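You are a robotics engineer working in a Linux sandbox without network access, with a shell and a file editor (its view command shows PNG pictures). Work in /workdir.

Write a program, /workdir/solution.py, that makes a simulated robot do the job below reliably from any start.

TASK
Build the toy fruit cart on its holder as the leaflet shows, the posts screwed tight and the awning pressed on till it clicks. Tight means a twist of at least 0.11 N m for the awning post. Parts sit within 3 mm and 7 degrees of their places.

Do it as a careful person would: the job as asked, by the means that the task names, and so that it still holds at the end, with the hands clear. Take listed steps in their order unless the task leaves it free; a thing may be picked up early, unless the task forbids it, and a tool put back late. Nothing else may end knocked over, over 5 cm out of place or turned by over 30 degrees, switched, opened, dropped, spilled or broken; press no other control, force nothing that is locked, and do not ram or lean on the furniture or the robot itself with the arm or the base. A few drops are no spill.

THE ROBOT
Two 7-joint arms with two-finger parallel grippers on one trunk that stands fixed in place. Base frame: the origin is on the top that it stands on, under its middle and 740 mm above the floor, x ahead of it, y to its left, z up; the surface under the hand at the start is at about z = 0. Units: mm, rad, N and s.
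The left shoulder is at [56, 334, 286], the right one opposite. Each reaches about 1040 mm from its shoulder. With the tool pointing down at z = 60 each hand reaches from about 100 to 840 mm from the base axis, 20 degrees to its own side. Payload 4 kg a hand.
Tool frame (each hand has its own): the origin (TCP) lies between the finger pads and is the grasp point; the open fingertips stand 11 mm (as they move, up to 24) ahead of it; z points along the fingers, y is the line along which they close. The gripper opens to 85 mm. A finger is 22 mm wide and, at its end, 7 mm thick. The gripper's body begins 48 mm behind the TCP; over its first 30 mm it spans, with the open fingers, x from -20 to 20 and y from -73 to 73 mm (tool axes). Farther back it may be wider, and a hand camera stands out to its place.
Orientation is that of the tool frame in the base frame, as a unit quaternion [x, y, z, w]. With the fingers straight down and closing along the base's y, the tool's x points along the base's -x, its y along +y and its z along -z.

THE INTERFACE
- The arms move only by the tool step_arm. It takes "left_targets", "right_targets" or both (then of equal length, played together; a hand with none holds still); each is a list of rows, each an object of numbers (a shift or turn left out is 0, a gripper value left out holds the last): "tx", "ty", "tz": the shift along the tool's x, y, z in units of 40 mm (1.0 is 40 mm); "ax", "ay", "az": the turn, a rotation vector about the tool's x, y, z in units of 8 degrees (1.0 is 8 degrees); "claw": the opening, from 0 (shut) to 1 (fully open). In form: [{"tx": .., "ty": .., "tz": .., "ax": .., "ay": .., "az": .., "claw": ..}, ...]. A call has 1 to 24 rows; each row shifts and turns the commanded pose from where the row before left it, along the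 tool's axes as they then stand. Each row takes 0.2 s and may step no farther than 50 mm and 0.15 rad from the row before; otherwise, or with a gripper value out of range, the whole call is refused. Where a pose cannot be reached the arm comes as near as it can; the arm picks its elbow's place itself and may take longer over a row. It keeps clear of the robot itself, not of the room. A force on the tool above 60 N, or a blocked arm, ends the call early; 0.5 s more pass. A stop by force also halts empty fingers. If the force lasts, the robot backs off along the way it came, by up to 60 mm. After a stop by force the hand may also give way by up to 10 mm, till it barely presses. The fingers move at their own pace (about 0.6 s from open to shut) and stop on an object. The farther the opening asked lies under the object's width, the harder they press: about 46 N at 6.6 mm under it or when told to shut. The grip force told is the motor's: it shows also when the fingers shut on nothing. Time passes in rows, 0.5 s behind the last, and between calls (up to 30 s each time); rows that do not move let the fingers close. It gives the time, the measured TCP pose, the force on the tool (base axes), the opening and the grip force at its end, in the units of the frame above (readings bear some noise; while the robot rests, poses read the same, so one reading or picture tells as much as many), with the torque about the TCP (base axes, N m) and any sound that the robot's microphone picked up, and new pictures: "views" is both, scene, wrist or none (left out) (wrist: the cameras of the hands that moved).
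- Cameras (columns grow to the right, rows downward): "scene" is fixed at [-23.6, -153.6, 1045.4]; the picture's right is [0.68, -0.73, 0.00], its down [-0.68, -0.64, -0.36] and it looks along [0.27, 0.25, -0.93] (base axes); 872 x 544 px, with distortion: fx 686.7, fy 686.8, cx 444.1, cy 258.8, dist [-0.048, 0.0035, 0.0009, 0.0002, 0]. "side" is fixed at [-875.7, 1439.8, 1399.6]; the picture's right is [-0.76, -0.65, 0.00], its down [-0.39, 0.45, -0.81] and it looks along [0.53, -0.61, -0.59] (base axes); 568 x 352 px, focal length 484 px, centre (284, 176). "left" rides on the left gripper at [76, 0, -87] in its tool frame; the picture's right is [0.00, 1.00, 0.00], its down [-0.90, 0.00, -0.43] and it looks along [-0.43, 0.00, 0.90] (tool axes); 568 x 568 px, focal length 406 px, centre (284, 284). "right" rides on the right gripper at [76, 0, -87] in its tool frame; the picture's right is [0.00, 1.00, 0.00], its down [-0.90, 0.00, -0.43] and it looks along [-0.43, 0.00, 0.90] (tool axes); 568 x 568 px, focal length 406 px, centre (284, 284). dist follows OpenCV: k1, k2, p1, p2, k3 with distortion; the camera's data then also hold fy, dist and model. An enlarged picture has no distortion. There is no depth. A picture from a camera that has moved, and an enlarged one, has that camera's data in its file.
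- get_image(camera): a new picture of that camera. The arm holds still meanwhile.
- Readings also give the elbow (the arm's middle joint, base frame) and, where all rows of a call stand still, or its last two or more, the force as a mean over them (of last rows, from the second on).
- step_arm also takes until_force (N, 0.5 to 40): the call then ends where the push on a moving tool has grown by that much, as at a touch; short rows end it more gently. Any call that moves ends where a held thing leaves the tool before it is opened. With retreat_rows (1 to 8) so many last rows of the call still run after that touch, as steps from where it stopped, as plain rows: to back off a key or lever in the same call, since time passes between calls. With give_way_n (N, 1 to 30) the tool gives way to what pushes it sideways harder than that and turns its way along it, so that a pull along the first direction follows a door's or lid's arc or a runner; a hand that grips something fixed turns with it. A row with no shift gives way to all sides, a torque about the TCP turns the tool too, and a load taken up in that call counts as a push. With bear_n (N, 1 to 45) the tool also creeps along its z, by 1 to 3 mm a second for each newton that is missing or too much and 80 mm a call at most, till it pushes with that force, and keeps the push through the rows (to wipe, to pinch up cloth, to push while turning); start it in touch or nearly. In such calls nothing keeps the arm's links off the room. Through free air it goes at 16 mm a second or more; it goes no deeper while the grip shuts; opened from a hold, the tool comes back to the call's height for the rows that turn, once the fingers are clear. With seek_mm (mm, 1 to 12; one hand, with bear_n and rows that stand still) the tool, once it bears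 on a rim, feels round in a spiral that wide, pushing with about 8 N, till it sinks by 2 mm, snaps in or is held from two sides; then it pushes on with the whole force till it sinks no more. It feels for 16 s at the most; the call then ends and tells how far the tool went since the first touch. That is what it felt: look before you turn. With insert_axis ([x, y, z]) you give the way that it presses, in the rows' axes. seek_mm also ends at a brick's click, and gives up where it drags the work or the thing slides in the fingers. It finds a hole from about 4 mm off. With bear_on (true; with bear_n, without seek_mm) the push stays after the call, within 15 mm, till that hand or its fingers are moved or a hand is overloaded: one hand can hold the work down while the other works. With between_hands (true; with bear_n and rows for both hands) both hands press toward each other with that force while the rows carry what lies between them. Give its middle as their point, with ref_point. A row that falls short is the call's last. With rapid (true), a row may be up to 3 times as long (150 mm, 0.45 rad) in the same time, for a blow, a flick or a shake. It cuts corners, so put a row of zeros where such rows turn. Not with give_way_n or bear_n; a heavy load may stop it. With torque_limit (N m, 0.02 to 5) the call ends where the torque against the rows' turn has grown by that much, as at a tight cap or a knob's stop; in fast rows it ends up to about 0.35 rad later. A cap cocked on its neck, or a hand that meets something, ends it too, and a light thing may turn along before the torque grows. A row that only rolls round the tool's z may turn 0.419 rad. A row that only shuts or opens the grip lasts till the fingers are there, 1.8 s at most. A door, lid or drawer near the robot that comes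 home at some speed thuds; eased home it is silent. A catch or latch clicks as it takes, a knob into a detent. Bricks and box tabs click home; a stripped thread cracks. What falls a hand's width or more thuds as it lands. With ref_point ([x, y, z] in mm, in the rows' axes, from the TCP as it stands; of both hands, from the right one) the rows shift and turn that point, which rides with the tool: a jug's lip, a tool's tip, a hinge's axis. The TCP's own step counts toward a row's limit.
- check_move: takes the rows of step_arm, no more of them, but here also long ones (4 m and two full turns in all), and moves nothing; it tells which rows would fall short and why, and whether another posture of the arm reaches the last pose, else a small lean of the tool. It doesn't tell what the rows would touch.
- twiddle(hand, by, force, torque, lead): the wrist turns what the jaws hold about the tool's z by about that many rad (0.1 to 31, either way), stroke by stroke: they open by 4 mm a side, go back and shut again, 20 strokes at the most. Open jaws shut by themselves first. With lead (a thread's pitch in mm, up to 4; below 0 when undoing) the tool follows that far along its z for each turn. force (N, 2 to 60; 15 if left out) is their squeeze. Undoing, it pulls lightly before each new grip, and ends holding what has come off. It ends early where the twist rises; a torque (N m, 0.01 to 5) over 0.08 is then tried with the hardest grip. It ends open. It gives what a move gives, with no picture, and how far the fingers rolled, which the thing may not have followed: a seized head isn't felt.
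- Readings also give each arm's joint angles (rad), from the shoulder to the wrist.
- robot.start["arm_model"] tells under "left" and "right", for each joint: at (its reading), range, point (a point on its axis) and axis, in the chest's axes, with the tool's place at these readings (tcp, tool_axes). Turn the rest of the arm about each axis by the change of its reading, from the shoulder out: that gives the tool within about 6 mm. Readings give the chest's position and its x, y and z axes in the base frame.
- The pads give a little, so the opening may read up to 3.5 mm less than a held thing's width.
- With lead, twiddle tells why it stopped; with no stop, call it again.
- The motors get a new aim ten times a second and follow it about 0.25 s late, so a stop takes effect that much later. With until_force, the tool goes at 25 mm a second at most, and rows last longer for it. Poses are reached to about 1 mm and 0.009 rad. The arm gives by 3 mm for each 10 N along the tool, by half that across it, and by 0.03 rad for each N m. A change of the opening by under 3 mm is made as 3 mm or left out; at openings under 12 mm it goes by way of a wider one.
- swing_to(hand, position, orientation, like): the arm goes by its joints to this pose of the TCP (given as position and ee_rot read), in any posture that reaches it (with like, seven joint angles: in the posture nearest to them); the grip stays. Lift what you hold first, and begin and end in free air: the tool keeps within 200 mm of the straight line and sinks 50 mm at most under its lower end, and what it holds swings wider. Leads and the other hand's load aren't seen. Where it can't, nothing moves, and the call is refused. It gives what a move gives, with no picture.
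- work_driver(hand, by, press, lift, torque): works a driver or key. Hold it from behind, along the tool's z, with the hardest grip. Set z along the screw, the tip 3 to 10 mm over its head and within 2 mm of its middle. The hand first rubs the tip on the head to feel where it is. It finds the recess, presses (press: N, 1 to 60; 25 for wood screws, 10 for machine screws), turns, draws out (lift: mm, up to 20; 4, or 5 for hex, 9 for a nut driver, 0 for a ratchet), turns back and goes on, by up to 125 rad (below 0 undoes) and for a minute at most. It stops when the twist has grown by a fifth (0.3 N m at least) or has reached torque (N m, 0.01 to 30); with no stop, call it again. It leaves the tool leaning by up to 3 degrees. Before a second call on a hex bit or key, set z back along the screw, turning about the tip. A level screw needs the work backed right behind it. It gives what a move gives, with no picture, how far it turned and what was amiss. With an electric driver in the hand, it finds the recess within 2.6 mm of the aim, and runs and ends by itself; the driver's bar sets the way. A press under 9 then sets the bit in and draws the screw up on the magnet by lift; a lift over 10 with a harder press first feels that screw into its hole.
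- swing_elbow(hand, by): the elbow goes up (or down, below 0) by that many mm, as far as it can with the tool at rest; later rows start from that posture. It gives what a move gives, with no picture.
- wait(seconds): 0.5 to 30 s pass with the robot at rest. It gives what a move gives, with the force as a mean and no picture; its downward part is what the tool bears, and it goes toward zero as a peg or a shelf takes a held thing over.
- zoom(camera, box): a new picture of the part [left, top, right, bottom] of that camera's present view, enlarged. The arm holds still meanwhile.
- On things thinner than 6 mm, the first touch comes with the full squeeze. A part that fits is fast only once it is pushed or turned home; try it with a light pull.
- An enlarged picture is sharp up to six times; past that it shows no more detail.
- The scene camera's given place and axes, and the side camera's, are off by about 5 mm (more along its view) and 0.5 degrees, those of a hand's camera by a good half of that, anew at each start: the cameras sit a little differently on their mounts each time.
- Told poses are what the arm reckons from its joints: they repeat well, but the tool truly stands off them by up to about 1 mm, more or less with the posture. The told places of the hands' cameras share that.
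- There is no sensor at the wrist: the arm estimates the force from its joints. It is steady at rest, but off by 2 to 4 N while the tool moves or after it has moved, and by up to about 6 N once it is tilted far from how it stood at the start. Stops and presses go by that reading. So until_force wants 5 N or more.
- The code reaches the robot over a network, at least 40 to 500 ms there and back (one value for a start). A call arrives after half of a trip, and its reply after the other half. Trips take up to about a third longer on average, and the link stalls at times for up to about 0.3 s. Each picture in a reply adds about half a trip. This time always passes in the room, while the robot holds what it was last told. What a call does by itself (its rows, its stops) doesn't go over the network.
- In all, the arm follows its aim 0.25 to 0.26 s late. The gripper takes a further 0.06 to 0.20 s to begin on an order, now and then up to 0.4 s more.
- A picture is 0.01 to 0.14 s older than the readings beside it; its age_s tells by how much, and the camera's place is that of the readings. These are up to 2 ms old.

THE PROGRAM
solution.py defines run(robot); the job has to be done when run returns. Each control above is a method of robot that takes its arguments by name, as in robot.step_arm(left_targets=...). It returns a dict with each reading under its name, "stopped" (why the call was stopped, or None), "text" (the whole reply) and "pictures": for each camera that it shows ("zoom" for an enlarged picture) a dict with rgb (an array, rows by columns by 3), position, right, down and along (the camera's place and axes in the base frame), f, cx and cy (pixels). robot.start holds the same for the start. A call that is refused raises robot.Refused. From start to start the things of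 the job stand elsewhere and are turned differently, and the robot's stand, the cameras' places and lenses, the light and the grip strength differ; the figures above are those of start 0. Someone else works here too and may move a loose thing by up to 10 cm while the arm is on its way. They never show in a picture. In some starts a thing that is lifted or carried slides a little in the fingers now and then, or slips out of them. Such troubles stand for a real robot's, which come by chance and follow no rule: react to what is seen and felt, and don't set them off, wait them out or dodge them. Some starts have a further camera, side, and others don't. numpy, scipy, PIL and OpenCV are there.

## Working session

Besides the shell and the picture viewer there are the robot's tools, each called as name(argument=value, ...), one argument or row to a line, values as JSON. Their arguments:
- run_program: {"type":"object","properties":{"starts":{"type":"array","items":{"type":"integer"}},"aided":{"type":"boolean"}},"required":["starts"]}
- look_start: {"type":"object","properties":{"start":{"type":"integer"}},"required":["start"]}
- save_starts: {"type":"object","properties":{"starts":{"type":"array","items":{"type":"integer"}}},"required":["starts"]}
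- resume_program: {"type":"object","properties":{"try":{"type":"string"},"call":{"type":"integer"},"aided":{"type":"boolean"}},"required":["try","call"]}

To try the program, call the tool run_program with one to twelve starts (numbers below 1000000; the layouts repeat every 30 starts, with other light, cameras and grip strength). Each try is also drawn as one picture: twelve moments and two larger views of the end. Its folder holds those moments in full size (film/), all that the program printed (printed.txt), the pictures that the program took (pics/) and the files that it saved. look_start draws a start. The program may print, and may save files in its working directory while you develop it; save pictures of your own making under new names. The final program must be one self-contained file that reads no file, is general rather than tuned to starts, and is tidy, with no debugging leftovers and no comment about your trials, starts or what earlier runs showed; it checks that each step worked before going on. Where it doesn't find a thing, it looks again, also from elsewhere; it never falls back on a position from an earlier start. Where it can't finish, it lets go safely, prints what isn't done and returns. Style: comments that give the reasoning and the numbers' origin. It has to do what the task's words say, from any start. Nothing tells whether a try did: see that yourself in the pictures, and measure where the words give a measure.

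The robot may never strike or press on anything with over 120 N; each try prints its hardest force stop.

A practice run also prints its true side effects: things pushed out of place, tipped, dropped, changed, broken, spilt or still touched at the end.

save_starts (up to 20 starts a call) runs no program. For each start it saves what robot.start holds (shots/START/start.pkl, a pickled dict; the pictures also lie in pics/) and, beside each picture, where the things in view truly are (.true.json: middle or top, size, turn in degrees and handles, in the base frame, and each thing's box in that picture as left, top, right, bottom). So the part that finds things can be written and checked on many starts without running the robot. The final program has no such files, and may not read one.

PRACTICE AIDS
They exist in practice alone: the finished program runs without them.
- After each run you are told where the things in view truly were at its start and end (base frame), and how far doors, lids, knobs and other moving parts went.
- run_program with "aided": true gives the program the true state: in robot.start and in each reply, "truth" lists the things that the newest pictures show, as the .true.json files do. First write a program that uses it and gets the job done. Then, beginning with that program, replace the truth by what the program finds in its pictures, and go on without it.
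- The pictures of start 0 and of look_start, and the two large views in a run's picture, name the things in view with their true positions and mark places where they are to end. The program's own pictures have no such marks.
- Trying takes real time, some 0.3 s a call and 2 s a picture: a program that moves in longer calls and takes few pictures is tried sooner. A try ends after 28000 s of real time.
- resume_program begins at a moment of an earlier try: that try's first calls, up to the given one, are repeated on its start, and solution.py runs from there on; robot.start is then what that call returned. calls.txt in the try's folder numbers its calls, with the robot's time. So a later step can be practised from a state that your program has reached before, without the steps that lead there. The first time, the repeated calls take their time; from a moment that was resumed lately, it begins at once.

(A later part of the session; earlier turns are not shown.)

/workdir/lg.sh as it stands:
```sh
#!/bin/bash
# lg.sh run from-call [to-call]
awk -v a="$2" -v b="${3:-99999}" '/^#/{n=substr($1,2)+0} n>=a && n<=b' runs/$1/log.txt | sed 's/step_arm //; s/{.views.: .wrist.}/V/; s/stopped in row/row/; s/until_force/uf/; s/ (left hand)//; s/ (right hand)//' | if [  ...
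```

View /workdir/runs/053_start314/film.png

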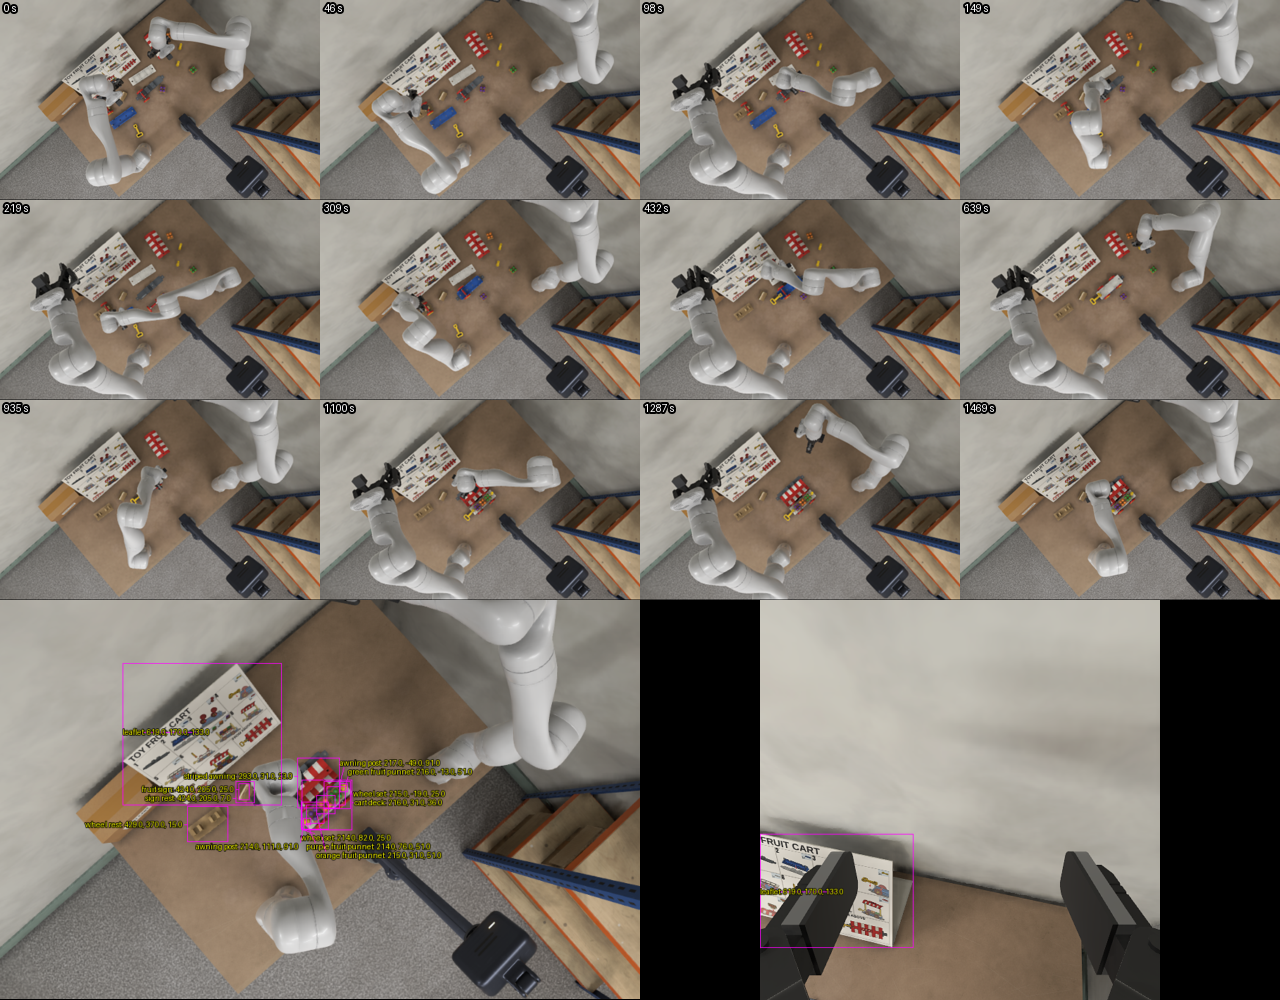

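```bash
cd /workdir && W=190 ./lg.sh 053_start314 255 296 | head -90
```

```text
#255 left n24  t=957 [319.0 190.7 379.2 y135.1 t0.4] w85.1 F[ 0.8  0.  -0.4]  
#256 left n1  t=958 [319.2 190.4 378.9 y135.0 t0.3] w85.1 F[ 0.1  0.  -0.5]  
#257 swing_to left n0  t=962 [488.7 238.9 791.9 y167.5 t59.8] w85.1 F[-0.3 -1.  -4.1]  
#258 swing_to right n0  t=966 [319.7 -189.7 380.1 y-90.2 t0.3] w47.5 F[-0.7  0.8  0.6]  
#259 right n24 V t=972 [536.6 -196.4 81.5 y-5.8 t0.5] w33.7 F[-1.4  1.5  0.2]  
   sight awning [538.3 -197.6 0.3 y-6.1 t0.2] d[-0.03 -1.02  0.26  0.04 -0.15  0.02] share 0.98 score 567.68 fit148
#260 right n1  t=973 [538.5 -197.6 71.3 y-6.0 t0.3] w33.7 F[-0.8 -0.6  1.6]  
#261 right n6 {'uf': 10} t=975 [538.3 -197.5 46.7 y-5.8 t0.3] w33.7 F[-1.3  0.4  0. ]  
#262 right n1  t=976 [538.2 -197.6 47.0 y-6.0 t0.3] w19.6 F[-1.6  0.9  0. ]  
#263 right n5  t=978 [538.2 -197.2 64.6 y-5.8 t0.3] w19.6 F[-0.8  0.9 -0.5]  
== aim awning right lean0 pitch0 flip0 ((0, 0, 27.6), 4.6, 0, 19.8) o33.8
#264 right n20 V t=984 [436.3 31.6 204.4 y-89.7 t0.4] w19.6 F[-1.6  1.4 -1.4]  
   see_load awning [436.7 33.1 157.6 y-89.4 t0.4] d[ 1.35  0.76  0.04 -0.02  0.12 -0.36] share 0.97 score 421.57 fit149
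   swung awning [436.7 33.2 157.7 y-89.4 t0.3] d[ 1.37  0.72  0.01 -0.06  0.09 -0.36] share 0.97 score 423.66 fit150
   see_cart guide [345.9 30.7 16.0 y-89.4 t0.2] d[ 0.76  0.22  0.04 -0.08 -0.17  0.71] share 0.73 score 60.97 fit151
#265 right n8  t=987 [344.8 29.4 203.8 y-89.7 t0.3] w19.6 F[-1.  -0.7  0.2]  
#266 right n4 V t=989 [344.9 30.1 195.9 y-89.7 t0.9] w20.3 F[-2.3 -0.8 11.5]  
   see_load awning [343.8 31.8 148.9 y-89.1 t2.4] d[ 0.7  -0.36  0.2   1.68 -0.45 -0.33] share 0.43 score 139.21 fit152
   swung awning [343.6 31.0 147.6 y-88.8 t3.7] d[ 1.73  0.33  1.5   2.05 -2.4  -0.52] share 0.51 score 178.16 fit153
#267 right n3  t=991 [345.8 29.4 189.2 y-90.3 t2.9] w21.6 F[-1.  -0.3 12.4]  
== insert awning  
#268 right n8 {'uf': 6} t=992 [345.5 27.1 180.1 y-90.5 t2.9] w21.6 F[0.  0.5 0.6] row 4: TOUCH 
#269 get_image right n0 {'camera': 'right'}
   see_load awning [344.0 29.4 132.0 y-89.7 t1.9] d[-0.54 -1.67 -0.24  2.28  0.16  0.08] share 0.25 score 110.91 fit154
   swung awning [344.4 29.6 136.1 y-89.8 t1.7] d[-0.82 -0.58 -4.25  2.    0.88  0.15] share 0.28 score 112.47 fit155
   swung awning [344.9 28.0 138.5 y-89.1 t5.9] d[-0.79 -0.41 -6.54  1.48  6.64 -0.57] share 0.30 score 109.77 fit156
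   swung awning [347.4 21.1 135.9 y-90.4 t20.7] d[ 0.6   0.99 -2.71  0.21  4.69  0.  ] share 0.12 score 48.83 fit157
   swung awning [347.0 17.2 133.8 y-89.8 t34.0] d[ 2.47  1.2   2.23  1.23  6.37 -0.34] share 0.07 score 25.58 fit158
   swung awning [346.8 3.1 142.5 y-91.6 t57.1] d[ 0.09  1.01  1.25  0.58 -1.75  0.  ] share 0.02 score 18.25 fit159
   swung awning [346.1 0.2 153.0 y-95.9 t70.4] d[ 0.43  0.67 -3.15 -0.23 -0.11  0.94] share 0.03 score 21.12 fit160
   swung awning [345.2 32.7 135.8 y-89.4 t8.5] d[-0.66 -0.15 -3.23  1.61 -3.18 -0.16] share 0.21 score 57.37 fit161
   swung awning [345.7 36.6 134.2 y-88.8 t16.1] d[ 0.98 -0.35 -0.37  0.89 -8.52 -0.56] share 0.14 score 46.49 fit162
   swung awning [346.4 53.9 136.4 y-87.8 t41.7] d[ 3.42 -0.12  4.94  0.51  2.14 -0.  ] share 0.08 score 42.58 fit163
   swung awning [346.0 53.9 142.9 y-86.1 t52.8] d[ 1.13 -0.27  2.87  0.25 -1.74 -0.4 ] share 0.05 score 25.77 fit164
   swung awning [345.9 61.8 151.5 y-82.6 t69.3] d[ 4.94 -0.09  2.41  0.31 -0.24 -0.39] share 0.09 score 62.88 fit165
== press
#270 right n6 {'bear_n': 15} t=997 [345.2 27.9 177.4 y-90.5 t2.8] w21.6 F[-3.5 -3.3 12.9]   cpu2
#271 right n6 {'bear_n': 22} t=999 [345.3 28.5 171.9 y-90.3 t2.9] w22.0 F[-3.7 -2.4 19. ]  
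#272 right n6 {'bear_n': 30} t=1001 [346.0 28.1 157.1 y-90.5 t2.3] w0.0 F[0.7 1.5 0.9] row 4: the held thing left the tool 
#273 right n6 {'bear_n': 38} t=1003 [354.6 29.5 148.3 y-90.7 t3.3] w0.0 F[ 2.4 -7.2 39.1]  
#274 right n6 {'bear_n': 45} t=1005 [347.4 29.1 117.3 y-90.6 t2.3] w0.0 F[-2.   0.6  0.9]  
#275 right n6 {'bear_n': 45} t=1007 [348.9 29.3 80.9 y-90.6 t2.2] w0.0 F[-1.   1.6  0.5]  
#276 right n6 {'bear_n': 7} t=1009 [348.6 30.2 66.5 y-90.5 t2.2] w0.0 F[ 0.4 -1.7  1.6]  
#277 right n1  t=1010 [348.6 30.1 66.5 y-90.5 t2.2] w23.9 F[ 0.5 -1.7  1.5]  
#278 right n2  t=1012 [348.5 29.6 75.0 y-90.5 t2.3] w23.9 F[-1.8  0.9 -0.1]  
#279 right n3 V t=1013 [348.7 29.9 103.2 y-90.5 t2.3] w23.9 F[-0.7  1.4  0.2]  
   sits_right awning [345.0 32.7 128.8 y-89.3 t1.7] d[-1.    2.03  1.74 -0.67 -1.37  0.08] share 0.08 score 13.67 fit166
!! TROUBLE the awning is not home
PRINT Trouble: the awning is not home
== find_again awning[345.0 32.7 128.8 y-89.3 t1.7]
== find_near awning[345.0 32.7 128.8 y-89.3 t1.7] 
#280 right n24  t=1019 [361.9 -9.3 229.8 y128.3 t0.3] w85.1 F[-2.6 -0.9  0. ]  
#281 right n5 V t=1021 [364.2 -15.2 229.9 y105.8 t0.1] w85.1 F[-2.9  1.1  1.5]  
#282 right n19 V t=1026 [376.8 73.5 229.7 y-128.2 t0.3] w85.1 F[-0.8 -0.1 -0.1]  
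#283 right n19 V t=1031 [292.6 39.9 230.6 y-1.9 t0.4] w85.1 F[-1.3  1.2 -0.3]  
   anyhow awning [282.6 33.5 52.0 y-83.9 t17.5] d[ 0.51  0.11  2.54  0.62  1.66 -0.27] share 0.12 score 155.44 fit167
   anyhow awning [295.0 32.2 41.6 y90.9 t27.3] d[-0.74  0.89 -2.62  3.05  6.57 -0.96] share 0.46 score 443.62 fit168
   anyhow awning [278.7 31.6 16.2 y93.7 t24.9] d[ 0.8  -1.15 -2.45 -0.11  6.68 -1.62] share 0.20 score 195.81 fit169
   anyhow awning [292.0 32.7 18.4 y-85.5 t11.7] d[ 1.21 -0.53  2.15  2.42  7.42 -2.03] share 0.13 score 130.12 fit170
   anyhow awning [292.0 32.7 18.4 y94.5 t11.7] d[ 1.21 -0.53  2.15  2.42  7.42 -2.03] share 0.13 score 130.12 fit171
   anyhow awning [282.6 33.5 52.0 y96.1 t17.5] d[ 0.51  0.11  2.54  0.62  1.66 -0.27] share 0.12 score 155.44 fit172
   anyhow awning [283.8 34.2 51.7 y-172.5 t18.9] d[2.13 0.73 2.34 0.19 0.25 0.06] share 0.03 score 66.22 fit173
#284 right n24  t=1043 [358.4 -56.6 329.3 y-150.9 t0.1] w85.1 F[-0.6  0.1  1.1]   cpu6
#285 right n12 V t=1046 [378.4 -108.1 329.5 y134.7 t0.1] w85.1 F[-0.8  1.2  1.1]  
#286 right n24  t=1052 [249.3 8.1 329.9 y-45.5 t0.1] w85.1 F[-1.1  0.3  0.4]  
#287 right n3 V t=1054 [243.3 12.2 330.0 y-38.4 t0.2] w85.1 F[-0.4  0.   1.1]  
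== find_near awning[345.0 32.7 128.8 y-89.3 t1.7] 
#288 right n24  t=1060 [290.5 -17.8 330.1 y141.9 t0.2] w85.1 F[-2.1 -0.5 -0.6]  
#289 right n10 V t=1063 [297.8 -23.8 230.4 y112.4 t0.2] w85.1 F[-0.7 -0.8 -0.9]  
#290 right n19 V t=1068 [300.2 66.8 229.8 y-121.1 t0.2] w85.1 F[-1.2  0.5 -0.3]  
#291 right n19 V t=1073 [221.6 23.2 230.2 y5.4 t0.3] w85.1 F[-1.3  0.1  1.2]  
   anyhow awning [288.1 30.6 17.6 y87.8 t22.5] d[-0.75 -0.32 -2.97  0.95  1.75  1.16] share 0.15 score 144.55 fit174
   anyhow awning [298.4 31.9 42.1 y89.6 t19.2] d[ 2.39 -1.13 -2.1   2.93  6.71  1.23] share 0.55 score 536.31 fit175
   anyhow awning [300.6 32.5 40.5 y90.3 t21.3] d[ -1.     1.42 -12.03   3.58   0.54   3.65] share 0.59 score 640.02 fit176
   anyhow awning [300.6 32.5 40.5 y-89.7 t21.3] d[ -1.     1.42 -12.03   3.58   0.54   3.65] share 0.59 score 640.02 fit177
   anyhow awning [288.1 30.6 17.6 y-92.2 t22.5] d[-0.75 -0.32 -2.97  0.95  1.75  1.16] share 0.15 score 144.55 fit178
   anyhow awning [288.3 33.5 13.0 y178.9 t23.7] d[-0.23  1.46 -7.67  5.07  2.69  1.33] share 0.07 score 67.97 fit179
== inspect
#292 right n24  t=1084 [438.2 33.5 230.5 y-172.3 t0.3] w85.1 F[-1.6  0.5  0.6]   cpu5
#293 right n5 V t=1085 [448.4 31.3 227.7 y-179.3 t0.4] w85.1 F[-2.3 -1.8  1.3]  
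#294 right n24  t=1091 [241.6 30.4 226.8 y0.8 t0.5] w85.1 F[-1.7  1.4  0. ]  
#295 right n4 V t=1093 [242.0 30.2 225.8 y0.7 t0.4] w85.1 F[ 0.2  0.8 -0.2]  
   see_cart guide [347.7 31.5 15.9 y-89.6 t0.9] d[ 3.12  0.94 -0.14 -0.28  0.81  0.46] share 0.07 score 31.95 fit180
   sits_right purple [345.3 74.8 43.0 y90.3 t0.5] d[-0.16  0.01  0.99 -0.   -0.29 -0.33] share 0.00 score 5.70 fit181
   sits_right orange [344.3 30.3 41.4 y-88.9 t0.6] d[-1.65 -0.62 -0.6   0.47 -0.33  0.44] share 0.02 score 9.86 fit182
   sits_right green [345.8 -13.6 42.1 y91.2 t1.0] d[-0.69 -0.44 -0.04  0.42 -0.75  0.61] share 0.00 score 4.76 fit183
== find_again purple[345.3 74.8 43.0 y90.3 t0.5]
== find_near purple[345.3 74.8 43.0 y90.3 t0.5] 
#296 right n24  t=1100 [321.6 33.0 230.5 y-161.8 t0.1] w85.1 F[-1.3  0.3  0. ]  
```

```bash
cd /workdir && wc -l src/*.py && cat src/g_job.py
```

```text
   223 src/a_base.py
   140 src/b_models.py
   528 src/c_vision.py
   173 src/d_arm.py
   139 src/e_world.py
   281 src/f_plan.py
   619 src/g_job.py
  2103 total
# ---------------------------------------------------------------- the job

# How far off a pose may be, as three shifts and three turns.
ON_TABLE = (10, 10, 0.7, 0.7, 0.7, 6)
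JUST_SEEN = (2, 2, 1, 1.5, 1.5, 2)
AS_GRASPED = (0.35, 0.5, 0.2, 0.7, 0.4, 1)
SLID = (4, 0.5, 4, 0.7, 5, 0.7)         # the pads fix a part along their closing line, but it can slide between them
ON_HOLDER_PINS = (2.5, 2.5, 0.7, 0.4, 0.8, 2)
ON_CART = (3, 3, 2, 2, 2, 3)

# The share of a thing's outline that has to show for a fit to be believed: on the bare table, and between
# the fingers or on the cart, where shade and glare spoil many edges. A wrong pose gets about 0.15 by chance.
IN_THE_OPEN, CROWDED = 0.5, 0.27

# Where a part that met a rim is tried next, in mm from its aim, along and across the cart.
PECKS = [(0, 0), (0, 0.6), (0, -0.6), (0.7, 0), (-0.7, 0), (0.6, 1.1), (-0.6, -1.1), (-0.6, 1.1), (0.6, -1.1)]

PATIENCE = 12   # so many troubles end the job
ROUNDS = 80     # and so do so many attempts at steps: twelve are needed, and a few to clear the way


class Job:
    def __init__(self, robot):
        self.robot = robot
        self.arms = [Arm(robot, "left"), Arm(robot, "right")]
        self.world = World(self.arms)
        self.planner = Planner(self.world, self.arms)
        self.arm = None         # the arm at work; the other one is parked
        self.cart = None        # the cart's frame, as the hand at work last saw it
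        self.unsure = False     # something went wrong since the cart was last inspected
        self.inspected = None   # the steps that were still to do then

    # -- getting about

    def park(self):
        """Folds the arm up over its own base, out of the other's way."""
        self.travel(over(320, self.arm.side * 190, 380, self.arm.side * 135))
        self.arm.swing(self.arm.from_polar((-self.arm.side * 12, 170, 660, 0, -60, 180)))
        self.arm = None

    def use(self, arm):
        if arm is not self.arm:
            if self.arm:
                self.park()
            arm.swing(arm.ready)
            self.arm = arm

    def checked(self, reply):
        """Raises Trouble if the load is gone or the move was cut short."""
        self.check_load(reply)
        if reply["stopped"]:
            raise Trouble(f"a move was stopped: {reply['stopped']}")
        return reply

    def check_load(self, reply):
        arm, thing = self.arm, self.arm.held
        if thing and (arm.opening < 3 or "left the tool" in (reply["stopped"] or "")):
            arm.held, thing.lost = None, True
            raise Trouble(f"the {thing.name} slipped out of the fingers")
        if thing and arm.opening < arm.held_width - 3.5:
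            arm.held_width = arm.opening
            raise Trouble(f"the fingers slid to a narrower part of the {thing.name}")

    def travel(self, goal, opening=None, look=False):
        arm = self.arm
        arm.lift_elbow()
        widest = arm.opening if opening is None else max(opening, arm.opening)
        way = self.planner.route(arm, goal, widest)
        if not way:
            raise Trouble("there is no clear way for the hand")
        # The elbow drifts most while the hand leans far, so that such a way is gone piece by piece.
        while len(way) > 8 and max(tilt(pose @ DOWN) for pose in way) > 30:
            self.checked(arm.play(way[:8], opening))
            arm.lift_elbow(15)
            way = way[8:]
        reply = self.checked(arm.play(way, opening, look))
        if distance(arm.pose, goal)[0] > 8:
            raise Trouble("the arm fell short of its goal")
        return arm.view(reply) if look else None

    def can_look_from(self, pose):
        room = self.planner.room(self.arm, pose, 85, self.world.obstacles(self.arm), (0,))
        return room > 11 and self.planner.route(self.arm, pose, 85)

    def viewpoint(self, spot, z, roll):
        """A pose in reach and clear of things from which the camera looks at about this spot, or None."""
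        arm = self.arm
        for inward, lean in product((0, 0.15, 0.3, 0.45), (0, 15)):
            x, y = spot[:2] + inward * (arm.ready[:2, 3] - spot[:2])
            polar = arm.polar(over(x, y, z, 0))
            polar[5] = roll
            # The camera stands 76 mm out and looks 25 degrees inward.
            polar = arm.polar(arm.from_polar(polar) @ shift(0.4 * (z - spot[2]) - 40))
            polar[1], polar[4], polar[5] = np.clip(polar[1], 250, 620), lean * np.sign(400 - polar[1]), roll
            pose = arm.from_polar(polar)
            if self.can_look_from(pose):
                return pose
        return None

    def look_round(self, spot, z, rolls=(60, 180, 300)):
        """Pictures of a spot from several sides."""
        poses = (self.viewpoint(spot, z, roll) for roll in rolls)
        return [self.travel(pose, 85, look=True) for pose in poses if pose is not None]

    def look_everywhere(self):
        """Yields one spot on the table after another, with pictures of it."""
        for arm in sorted(self.arms, key=lambda arm: arm is not self.arm):
            self.use(arm)
            for x, y in ((300, 60), (450, 150), (450, 400), (200, 450), (120, 150)):
                spot = np.array([x, arm.side * y, 0.0])
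                views = self.look_round(spot, 330, (100, 260))
                if views:
                    yield spot, views

    # -- finding things

    def survey(self):
        """Each hand looks ahead, at its far corner, outward, back and inward; then the scene camera has a free view."""
        views = []
        for arm in sorted(self.arms, key=lambda arm: abs(arm.pose[1, 3])):
            arm.rise(390 - arm.pose[2, 3], 35, opening=85)
            self.use(arm)
            for x, y, yaw in ((290, 200, 0), (420, 300, 40), (330, 200, 90), (330, 170, 180), (380, 270, 270)):
                views.append(self.travel(over(x, arm.side * y, 380, arm.side * yaw), look=True))
            self.park()
        picture = self.robot.get_image(camera="scene")["pictures"]["scene"]
        views.append(View(picture, camera_of(picture)))
        self.world.find_table(views)
        missing, more = self.world.take_stock(views), self.look_everywhere()
        while missing:
            _, views = next(more, (None, None))
            if views is None:
                raise Trouble("not found: " + ", ".join(missing))
            missing = self.world.take_stock(views)

    def calibrate(self):
        """Looks at the holder from three sides, for the camera's true seat and the holder's handle end."""
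        arm, holder = self.arm, self.world.named("holder")[0]
        views = []
        for yaw, z in ((90, 250), (90, 140), (180, 170), (270, 140), (270, 250)):
            pose = over(*holder.pose[:2, 3], z, arm.side * yaw) @ shift(0.3 * (z - 100) - 10)
            views.append(self.travel(pose, 85, look=True))
        arm.correction, pose = calibrate(holder.shape, holder.pose, views, self.world.seen(holder))
        holder.pose = max(pose, pose @ turn(z=180), key=lambda pose: sum(lettering(view, pose) for view in views))
        self.cart = holder.pose @ ON_HOLDER

    def sight(self, thing, view):
        """Measures a loose thing where it was last known. Tells whether it is there."""
        others, z = self.world.seen(thing), thing.pose[2, 3]
        level = min(standing(thing.name)[2, 3], resting(thing.shape)[2, 3], key=lambda level: abs(level - z))
        if tilt(thing.pose) < 5 and abs(z - level) < 3:
            pose = shift(*thing.pose[:2, 3], level) @ turn(z=heading(thing.pose))
            fit = measure(thing.shape, pose, [view], others, ON_TABLE, (18, 3, 1.5, 1))
        else:
            fit = measure(thing.shape, thing.pose, [view], others, JUST_SEEN, (3, 2, 1))
        if thing.name in NEAR_TWINS:
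            twin = measure(thing.shape, fit.pose @ turn(z=NEAR_TWINS[thing.name]), [view], others, JUST_SEEN, (2, 1, 1))
            fit = max(fit, twin, key=lambda fit: fit.score)
        if fit.share > IN_THE_OPEN:
            thing.put(fit.pose)
        return fit.share > IN_THE_OPEN

    def find_near(self, thing, spot):
        """Looks for a thing all round a spot, whichever way up it lies. Tells whether it was found."""
        views = self.look_round(spot * (1, 1, 0), 230)
        others = self.world.seen(thing)
        fits = self.world.tumbled(thing, views).fits(spot, LYING.get(thing.name, [])) if len(views) > 1 else []
        for pose in self.world.look_for(thing.name, views, without=[thing], near=spot) if views else ():
            fits += [measure(thing.shape, pose @ turn(z=yaw), views, others, (3, 3, 2, 3, 3, 5), (4, 2, 1))
                     for yaw in {0, NEAR_TWINS.get(thing.name, 0)}]
        # A flat part's outline also fits upside down, sunk in the table; and an all but hidden pose proves nothing.
        fits = [fit for fit in fits if bottom(thing.shape, fit.pose) > -2.5
                and fit.count > 0.035 * len(views) * len(thing.shape.edges)]
        fit = max(fits, key=lambda fit: fit.score, default=None)
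        if fit and fit.share > IN_THE_OPEN:
            thing.put(fit.pose)
            thing.failures = []
        return not thing.lost

    def find_again(self, thing):
        """Looks for a thing that was dropped or moved: first near its last place, then all over the table."""
        if self.find_near(thing, thing.middle):
            return
        for spot, views in self.look_everywhere():
            spot = self.world.tumbled(thing, views).lump(spot)
            if spot is not None and self.world.on_table(spot) and self.find_near(thing, spot):
                return
        raise Trouble(f"the {thing.name} cannot be found")

    def see_load(self, view):
        """Measures how the part sits in the fingers. Tells whether that worked.

        One picture tells a small thing's distance poorly. So the part is taken to sit about as it was
        grasped, unless its edges fit clearly better where it has slid or swung to between the pads."""
        arm, thing = self.arm, self.arm.held
        others, pads = self.world.seen(thing), arm.pose @ shift(z=tip_reach(arm.held_width) - 6)

        def swung(angle):
            pose = pads @ turn(y=angle) @ inv(pads) @ thing.pose
            return measure(thing.shape, pose, [view], others, SLID, (10, 2, 1, 1), arm.pose)

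        firm = measure(thing.shape, thing.pose, [view], others, AS_GRASPED, (3, 2, 1, 1), pads)
        fits = [swung(0)]
        if max(firm.share, fits[0].share) < 0.5:
            fits += [fit for s in BOTH for angle in (12, 25, 40, 55, 70) if (fit := swung(s * angle)).share > 0.6]
        fit = max(fits, key=lambda fit: fit.score)
        # The sign's printed border mimics its edges; only its true outline counts as proof.
        if fit.score < 1.25 * firm.score or thing.name == "sign" and fit.count < 1.2 * firm.count:
            fit = firm
        if fit.share > CROWDED:
            arm.grip, thing.pose = inv(arm.pose) @ fit.pose, fit.pose
        return fit.share > CROWDED

    def see_cart(self, views, guides):
        """Measures the cart by these of its parts; all that is on it moves along. Tells whether that worked.

        Each fit starts afresh from the holder, which is fixed, so that a poor one does not mislead the next."""
        holder = self.world.named("holder")[0]
        members = [thing for thing in self.world.things if thing.name in guides and (thing.on_cart or thing is holder)]
        level = shift(*holder.pose[:2, 3]) @ turn(z=heading(holder.pose)) @ ON_HOLDER
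        fit = measure(guide_shape(guides), level, views, self.world.seen(*members), ON_HOLDER_PINS, (8, 2, 1, 1))
        if fit.share > CROWDED:
            for thing in self.world.things:
                if thing.on_cart:
                    thing.pose = fit.pose @ inv(self.cart) @ thing.pose
            self.cart = fit.pose
        return fit.share > CROWDED

    def place_of(self, thing, step):
        """The step's place, turned as nearly as may be like the thing."""
        return min((self.cart @ step.place @ turn(z=yaw) for yaw in SYMMETRY.get(thing.name, (0, 180))),
                   key=lambda place: distance(place, thing.pose)[1])

    def in_place(self, thing, step, above=0.0):
        """Is the thing in the step's place, or up to so much above it? The task allows 3 mm and 7 degrees."""
        off = untwist(inv(self.place_of(thing, step)) @ thing.pose)
        off[2] = max(off[2] - above, 0)     # it cannot be lower than its seat, though it may seem so
        off[5] *= thing.name != "post"
        return norm(off[:3]) < 2.7 and norm(off[3:]) < 6.5

    def sits_right(self, thing, step, views):
        """Measures a part that should be in the step's place. Tells whether it is."""
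        fit = measure(thing.shape, self.place_of(thing, step), views, self.world.seen(thing), ON_CART, (4, 2, 1))
        thing.put(fit.pose)
        return fit.share > CROWDED and self.in_place(thing, step)

    # -- taking and putting down

    def take(self, thing, hold):
        """Looks and grasps. Returns False if the look calls for a new plan."""
        self.use(hold.arm)
        arm, planned = hold.arm, thing.pose
        thing.failures.append(hold)
        pose = lifted(hold.tool(planned), hold.look_height(thing, planned))
        if not self.sight(thing, self.travel(pose, hold.opening, look=True)):
            thing.lost = True
            self.find_again(thing)
            return False
        if thing.name == "post":
            thing.pose = thing.pose @ turn(z=heading(inv(thing.pose) @ planned))
        mm, degrees = distance(planned, thing.pose)
        if mm > 15 or degrees > 12 or self.planner.room_to_take(thing, thing.pose, hold) < 1:
            thing.failures.pop()
            return False
        tool, top = hold.tool(thing.pose), hold.look_height(thing, thing.pose)
        self.checked(arm.line(lifted(tool, top - 13)))
        arm.line(tool, 4, until_force=10)
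        if arm.pose[2, 3] > tool[2, 3] + 2:
            arm.rise(top)
            raise Trouble(f"the fingers met something on their way to the {thing.name}")
        arm.open_to(0)
        if not -3 < arm.opening - hold.grip.width < 1.5:
            width = arm.opening
            arm.open_to(max(hold.opening, width + 6))
            arm.rise(top)
            raise Trouble(f"the fingers closed to {width:.1f} mm on the {thing.name}")
        # The pads have centred it between them and squared it up.
        arm.held, arm.held_width, arm.grip = thing, arm.opening, inv(arm.pose) @ thing.pose
        arm.grip[1, 3] = (inv(tool) @ thing.pose)[1, 3]
        return True

    def lift(self):
        """Slowly and straight up, out of whatever the thing stands in."""
        self.checked(self.arm.rise(18, 4))

    def let_go(self, spare):
        """Opens the fingers, draws them up and returns a picture of what they left."""
< truncated lines 296-321 >
... step, arm, 30)[1]
            better = [turn()] if tilt(place) < 135 else LYING[thing.name]
            return self.planner.best_hold(thing, place, arm, lambda hold, grip: any(
                allows(attitude, grip, hold.opening, SLANT - 4) for attitude in better), 100)[1]

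        obstacles = self.world.obstacles(arm, thing)
        for attitude in attitudes:
            if allows(attitude, grip, opening, SLANT):
                roomy = (place for place in islice(self.free_spots(thing, attitude), 300)
                         if self.planner.room(arm, place @ inv(grip), opening, obstacles, (0, 30, 70)) > 8)
                for place in filter(promising, islice(roomy, 40)):
                    return place
        return None

    def direct_hold(self, thing, pose, step, busy, limit=np.inf):
        """The best hold that serves both to take the thing and to fit it, with its cost."""
        def suits(hold, grip):
            return (hold.grip.steady and not hold.pitch
                    and self.planner.goal_for(thing, hold, grip, step, self.cart) is not None)

        return self.planner.best_hold(thing, pose, busy, suits, limit)

    def lower(self, goal, force=6):
        """Lowers the load till it bears on something. Returns how far it then is above its goal."""
        arm = self.arm
        self.check_load(arm.line(lifted(goal, -2.5) @ inv(arm.grip), 2, until_force=force))
        return arm.held.pose[2, 3] - goal[2, 3]

    def set_down(self, place):
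        arm, thing = self.arm, self.arm.held
        self.see_load(self.travel(lifted(place, 20) @ inv(arm.grip), look=True))
        if self.lower(place) > 2:
            self.lower(place, 9)
        thing.laid_at.append(thing.middle * (1, 1, 0))
        thing.lost = not self.sight(thing, self.let_go(10))

    def move_aside(self, thing, step=None):
        """Moves a thing to a free spot: out of the cart's way, or to where it can be held for its step.

        What has fallen over is set upright, by a quarter turn at a time. Where the hand has no room
        to lean for that, it is first laid elsewhere just as it lies."""
        places = {}

        def suits(hold, grip):
            places[hold] = self.spot_for(thing, hold.arm, grip, hold.opening, *wish)
            return places[hold] is not None

        for wish in [([turn()], step), ([turn()],)] + [(ways.get(thing.name, []),) for ways in (LYING, HEAD_DOWN)]:
            _, hold = self.planner.best_hold(thing, thing.pose, self.arm, suits)
            if hold:
                if self.take(thing, hold):
                    self.lift()
                    self.set_down(places[hold])
                return
        try:
            self.draw_out(thing)
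        finally:
            thing.lost = True       # a second look may show it otherwise
            thing.laid_at.append(thing.middle * (1, 1, 0))
        raise Trouble(f"there was no room to take the {thing.name}")

    def draw_out(self, thing):
        """Slides a thing that is hemmed in along the table: the fingertips grip it better than the table does."""
        plan = self.planner.drag(thing)
        if plan:
            arm, tool, move = plan
            self.use(arm)
            self.travel(lifted(tool, 25), 0)
            arm.line(lifted(tool, -6), 2, until_force=6)
            downward = {"bear_n": 10, "insert_axis": (-arm.aim[2, :3]).tolist()}
            arm.play([arm.aim] * 4, **downward)
            self.checked(arm.line(move @ arm.aim, 4, **downward))
            thing.pose = move @ thing.pose
            arm.rise(25, 5)

    # -- fitting

    def aim(self, step, hold):
        """Brings the part to just over its place, by a picture of both it and the cart. Returns its goal."""
        arm, thing = self.arm, self.arm.held
        spin = self.planner.goal_for(thing, hold, arm.grip, step, self.cart)
        if spin is None:
            raise Trouble(f"the {thing.name} cannot be fitted as it is held")
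        above = lifted(self.cart @ step.place @ spin, step.entry + 20)
        obstacles = self.world.obstacles(arm)
        sides = [shift(*self.cart[:3, 1] * s * step.aside) @ lifted(above, rise) @ inv(arm.grip)
                 for rise in (0, 25, 50) for s in BOTH]
        sides.sort(key=lambda pose: (-clearance(arm.parts(pose), obstacles, 10), distance(pose, arm.pose)[0]))
        usable = (pose for pose in sides
                  if self.planner.reaches(arm, pose) and self.planner.route(arm, pose, arm.opening))
        for beside in islice(usable, 2):
            view = self.travel(beside, look=True)
            if self.see_load(view) and self.see_cart([view], step.guides):
                break
        else:
            raise Trouble(f"the {thing.name} or its place does not show as it should")
        goal = self.cart @ step.place @ spin
        self.checked(arm.line(lifted(goal, step.entry + 20) @ inv(arm.grip), 12))
        self.see_load(arm.view(self.checked(arm.line(lifted(goal, step.entry + 7) @ inv(arm.grip), 6, look=True))))
        self.checked(arm.line(lifted(goal, step.entry + 3) @ inv(arm.grip), 3))
        return goal

    def wriggle(self, goal, height):
        """Circles while the load sinks onto a rim at this height above its goal, so that it slips over."""
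        arm = self.arm
        self.checked(arm.line(lifted(goal, height + 1) @ inv(arm.grip), 3))
        spiral = [shift(*carry(turn(z=40 * k), (min(0.4 + k / 18, 1.6), 0, height - 1 - k / 14))) for k in range(36)]
        self.checked(arm.play([step @ goal @ inv(arm.grip) for step in spiral + [shift(z=height - 4)]]))

    def went_along(self, goal, slack):
        """Has the load come down to this pose? One that catches at an end swings in the fingers before it is felt."""
        self.see_load(self.arm.view())
        off = untwist(inv(goal) @ self.arm.held.pose)
        return off[2] < slack + 1.5 and norm(off[3:5]) < 4

    def insert(self, step, goal, pecks):
        """Lowers the part into its place. Where it meets the rim, it is raised and tried a little to one side."""
        arm, slack = self.arm, step.entry - 3 if step.name in FASTENED else 2.5
        short = step.entry - 9 if step.name == "handle" else 0      # the handle goes over the stud first
        for count, peck in enumerate(islice(pecks, 5)):
            aim = shift(*self.cart[:3, :2] @ peck) @ goal
            if count:
                self.checked(arm.rise(max(aim[2, 3] + step.entry + 3 - arm.held.pose[2, 3], 1), 2))
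            if any(peck):
                self.checked(arm.line(lifted(aim, step.entry + 3) @ inv(arm.grip), 2))
            # The force reading is noisy, so that one stop alone proves nothing.
            if any(self.lower(lifted(aim, short)) < slack for _ in range(2)):
                break
        else:
            return False
        if short and self.went_along(lifted(aim, short - 2.5), slack):
            # Its eye has 0.5 mm of play on the square boss, and a miss would tip the cart before it is felt.
            self.wriggle(aim, 16.5)
            if not any(self.lower(aim, force) < slack for force in (6, 9)):
                return False
        return self.went_along(goal, slack)

    def screw(self, goal):
        """Turns the post down its stud until the twist has twice risen well past the task's 0.11 N m."""
        arm, thing = self.arm, self.arm.held
        (x, y), yaw, last_joint = thing.pose[:2, 3], heading(arm.pose @ DOWN), arm.last_joint
        arm.held, stops = None, 0
        arm.open_to(arm.held_width + 8)
        for _ in range(9):
            arm.unwind(over(x, y, arm.pose[2, 3], yaw), last_joint)     # the strokes drift off the axis
            if stops == 2:
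                break
            reply = arm.order(self.robot.twiddle, by=9, force=15, lead=1.25, torque=0.2)
            tight = "torque asked for" in (reply["stopped"] or "")
            stops = 0 if not tight else stops + 1 if reply["fingers rolled"] < 1 else 1
        arm.held, arm.grip = thing, inv(arm.pose) @ goal
        return stops == 2

    def press(self):
        """Bears down on the awning, harder and harder, until its catch is heard. Tells whether it was."""
        arm = self.arm

        def bear(force):
            heard = arm.play([arm.aim] * 6, bear_n=force).get("heard") or ""
            return "snap" in heard or "click" in heard

        clicked = any(bear(force) for force in (15, 22, 30, 38, 45, 45))
        bear(7)     # eases off, to just above the force reading's error
        return clicked

    def bring(self, step, hold):
        """Carries the part from where it was grasped into its place. Returns that place."""
        arm, pecks = self.arm, cycle(PECKS)
        self.lift()
        for _ in range(4):
            goal = self.aim(step, hold)
            if self.insert(step, goal, pecks):
                return goal
            short = bottom(arm.held.shape, lifted(goal, step.entry + 8)) - bottom(arm.held.shape, arm.held.pose)
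            self.checked(arm.rise(max(short, 5), 3))
        raise Trouble(f"the {step.name} does not go in")

    def fit(self, number):
        """Does one of the leaflet's steps, or something towards it."""
        step = STEPS[number]
        loose = [thing for thing in self.world.named(step.name) if not thing.on_cart]
        started = [thing for thing in loose if step.name in FASTENED and self.in_place(thing, step, step.entry - 5)]
        (_, hold), thing = min([(self.direct_hold(thing, thing.pose, step, self.arm), thing)
                                for thing in started or [thing for thing in loose if self.in_the_way(thing)] or loose],
                               key=lambda option: option[0][0])
        # With the hand leaning far, the camera sees the cart too flatly: a part is rather taken anew elsewhere.
        if hold is None or abs(hold.lean) > 32 and not thing.laid_at:
            return self.move_aside(thing, step)
        if not self.take(thing, hold):
            return
        goal = self.place_of(thing, step) if started else self.bring(step, hold)
        fast = self.screw(goal) if step.name == "post" else self.press() if step.name == "awning" else True
        seated = self.sits_right(thing, step, [self.let_go(RELEASE)])
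        # A second look decides about a part that does not show well from here.
        if not (fast and (seated or self.sits_right(thing, step, self.look_at_cart()))):
            thing.lost = True
            raise Trouble(f"the {thing.name} is not home")
        thing.step = number

    # -- the whole

    def in_the_way(self, thing):
        """Is it a loose part that lies where the cart is to stand?"""
        return (thing.name in GRIPS and not thing.on_cart
                and clearance([(thing.shape, thing.pose)], [(CART_ZONE, self.cart)]) < 4)

    def steps_to_do(self):
        return sorted(set(range(len(STEPS))) - {thing.step for thing in self.world.things})

    def look_at_cart(self):
        """Measures the cart in pictures from both its sides, and returns them."""
        fitted = [thing for thing in self.world.things if thing.on_cart]
        top = max([thing.top for thing in fitted] + [60])
        poses = (self.cart @ turn(z=90 * s) @ shift(-0.45 * top - 35, 0, top + 60) @ DOWN for s in BOTH)
        views = [self.travel(pose, 85, look=True) for pose in poses if self.can_look_from(pose)]
        self.see_cart(views, tuple(sorted({thing.name for thing in fitted} & {"chassis", "deck"})) or ("holder",))
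        return views

    def inspect(self):
        """Checks the parts that only lie on the cart and are not yet shut in. What has shifted counts as loose."""
        fitted = [thing for thing in self.world.things if thing.on_cart]
        shut = max([thing.step + (thing.name in FASTENED) for thing in fitted if thing.name in LIDS + FASTENED] + [0])
        free = [thing for thing in fitted if thing.step >= shut]
        views = self.look_at_cart() if free else []
        for thing in free:
            if views and not self.sits_right(thing, STEPS[thing.step], views):
                thing.step, thing.lost = None, True
        self.find_lost()

    def find_lost(self):
        for thing in self.world.things:
            if thing.lost:
                self.find_again(thing)
                for number in self.steps_to_do():
                    if STEPS[number].name == thing.name not in FASTENED and self.in_place(thing, STEPS[number]):
                        thing.step = number

    def put_down(self):
        """Frees the hand."""
        arm, thing = self.arm, self.arm.held
        if thing:
            attitudes = [turn()] + LYING.get(thing.name, []) + HEAD_DOWN.get(thing.name, [])
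            place = self.spot_for(thing, arm, arm.grip, arm.opening + 10, attitudes)
            if place is None:
                raise Trouble(f"there is no room to put the {thing.name} down")
            self.set_down(place)

    def advance(self):
        """Does the next thing that needs doing. Tells whether the cart is complete."""
        self.put_down()
        self.find_lost()
        to_do = self.steps_to_do()
        if self.unsure or not to_do or STEPS[to_do[0]].name in LIDS and to_do != self.inspected:
            self.inspect()
            self.unsure, self.inspected, to_do = False, to_do, self.steps_to_do()
        if to_do:
            thing = next(filter(self.in_the_way, self.world.things), None)
            if thing and (thing.name != STEPS[to_do[0]].name or to_do[0] == 0):
                self.move_aside(thing)
            else:
                self.fit(to_do[0])
        return not to_do

    def work(self):
        troubles = 0
        for _ in range(ROUNDS):
            try:
                if self.advance():
                    return
            except (Trouble, self.robot.Refused) as trouble:
                print("Trouble:", trouble)
                troubles, self.unsure = troubles + 1, True
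                if troubles == PATIENCE:
                    break
        raise Trouble("too much went wrong")

    def build(self):
        self.survey()
        for arm in reversed(self.arms):
            self.use(arm)
            self.calibrate()
        self.work()

    def stand_back(self):
        """Puts down what the hand holds, if need be right where it is, and takes the hand away."""
        arm = self.arm

        def give_up_load():
            if arm.held:
                arm.line(lifted(arm.pose, 25 - arm.pose[2, 3]), 5, until_force=6)
                self.let_go(10)

        for action in (self.put_down, give_up_load, self.park) if arm else ():
            try:
                action()
            except (Trouble, self.robot.Refused) as trouble:
                print("Trouble:", trouble)


def run(robot):
    job = Job(robot)
    try:
        job.build()
        print("The cart is built.")
    except (Trouble, robot.Refused) as trouble:
        print(f"Stopped, as {trouble}. Not fitted:", ", ".join(STEPS[number].name for number in job.steps_to_do()))
    job.stand_back()
```

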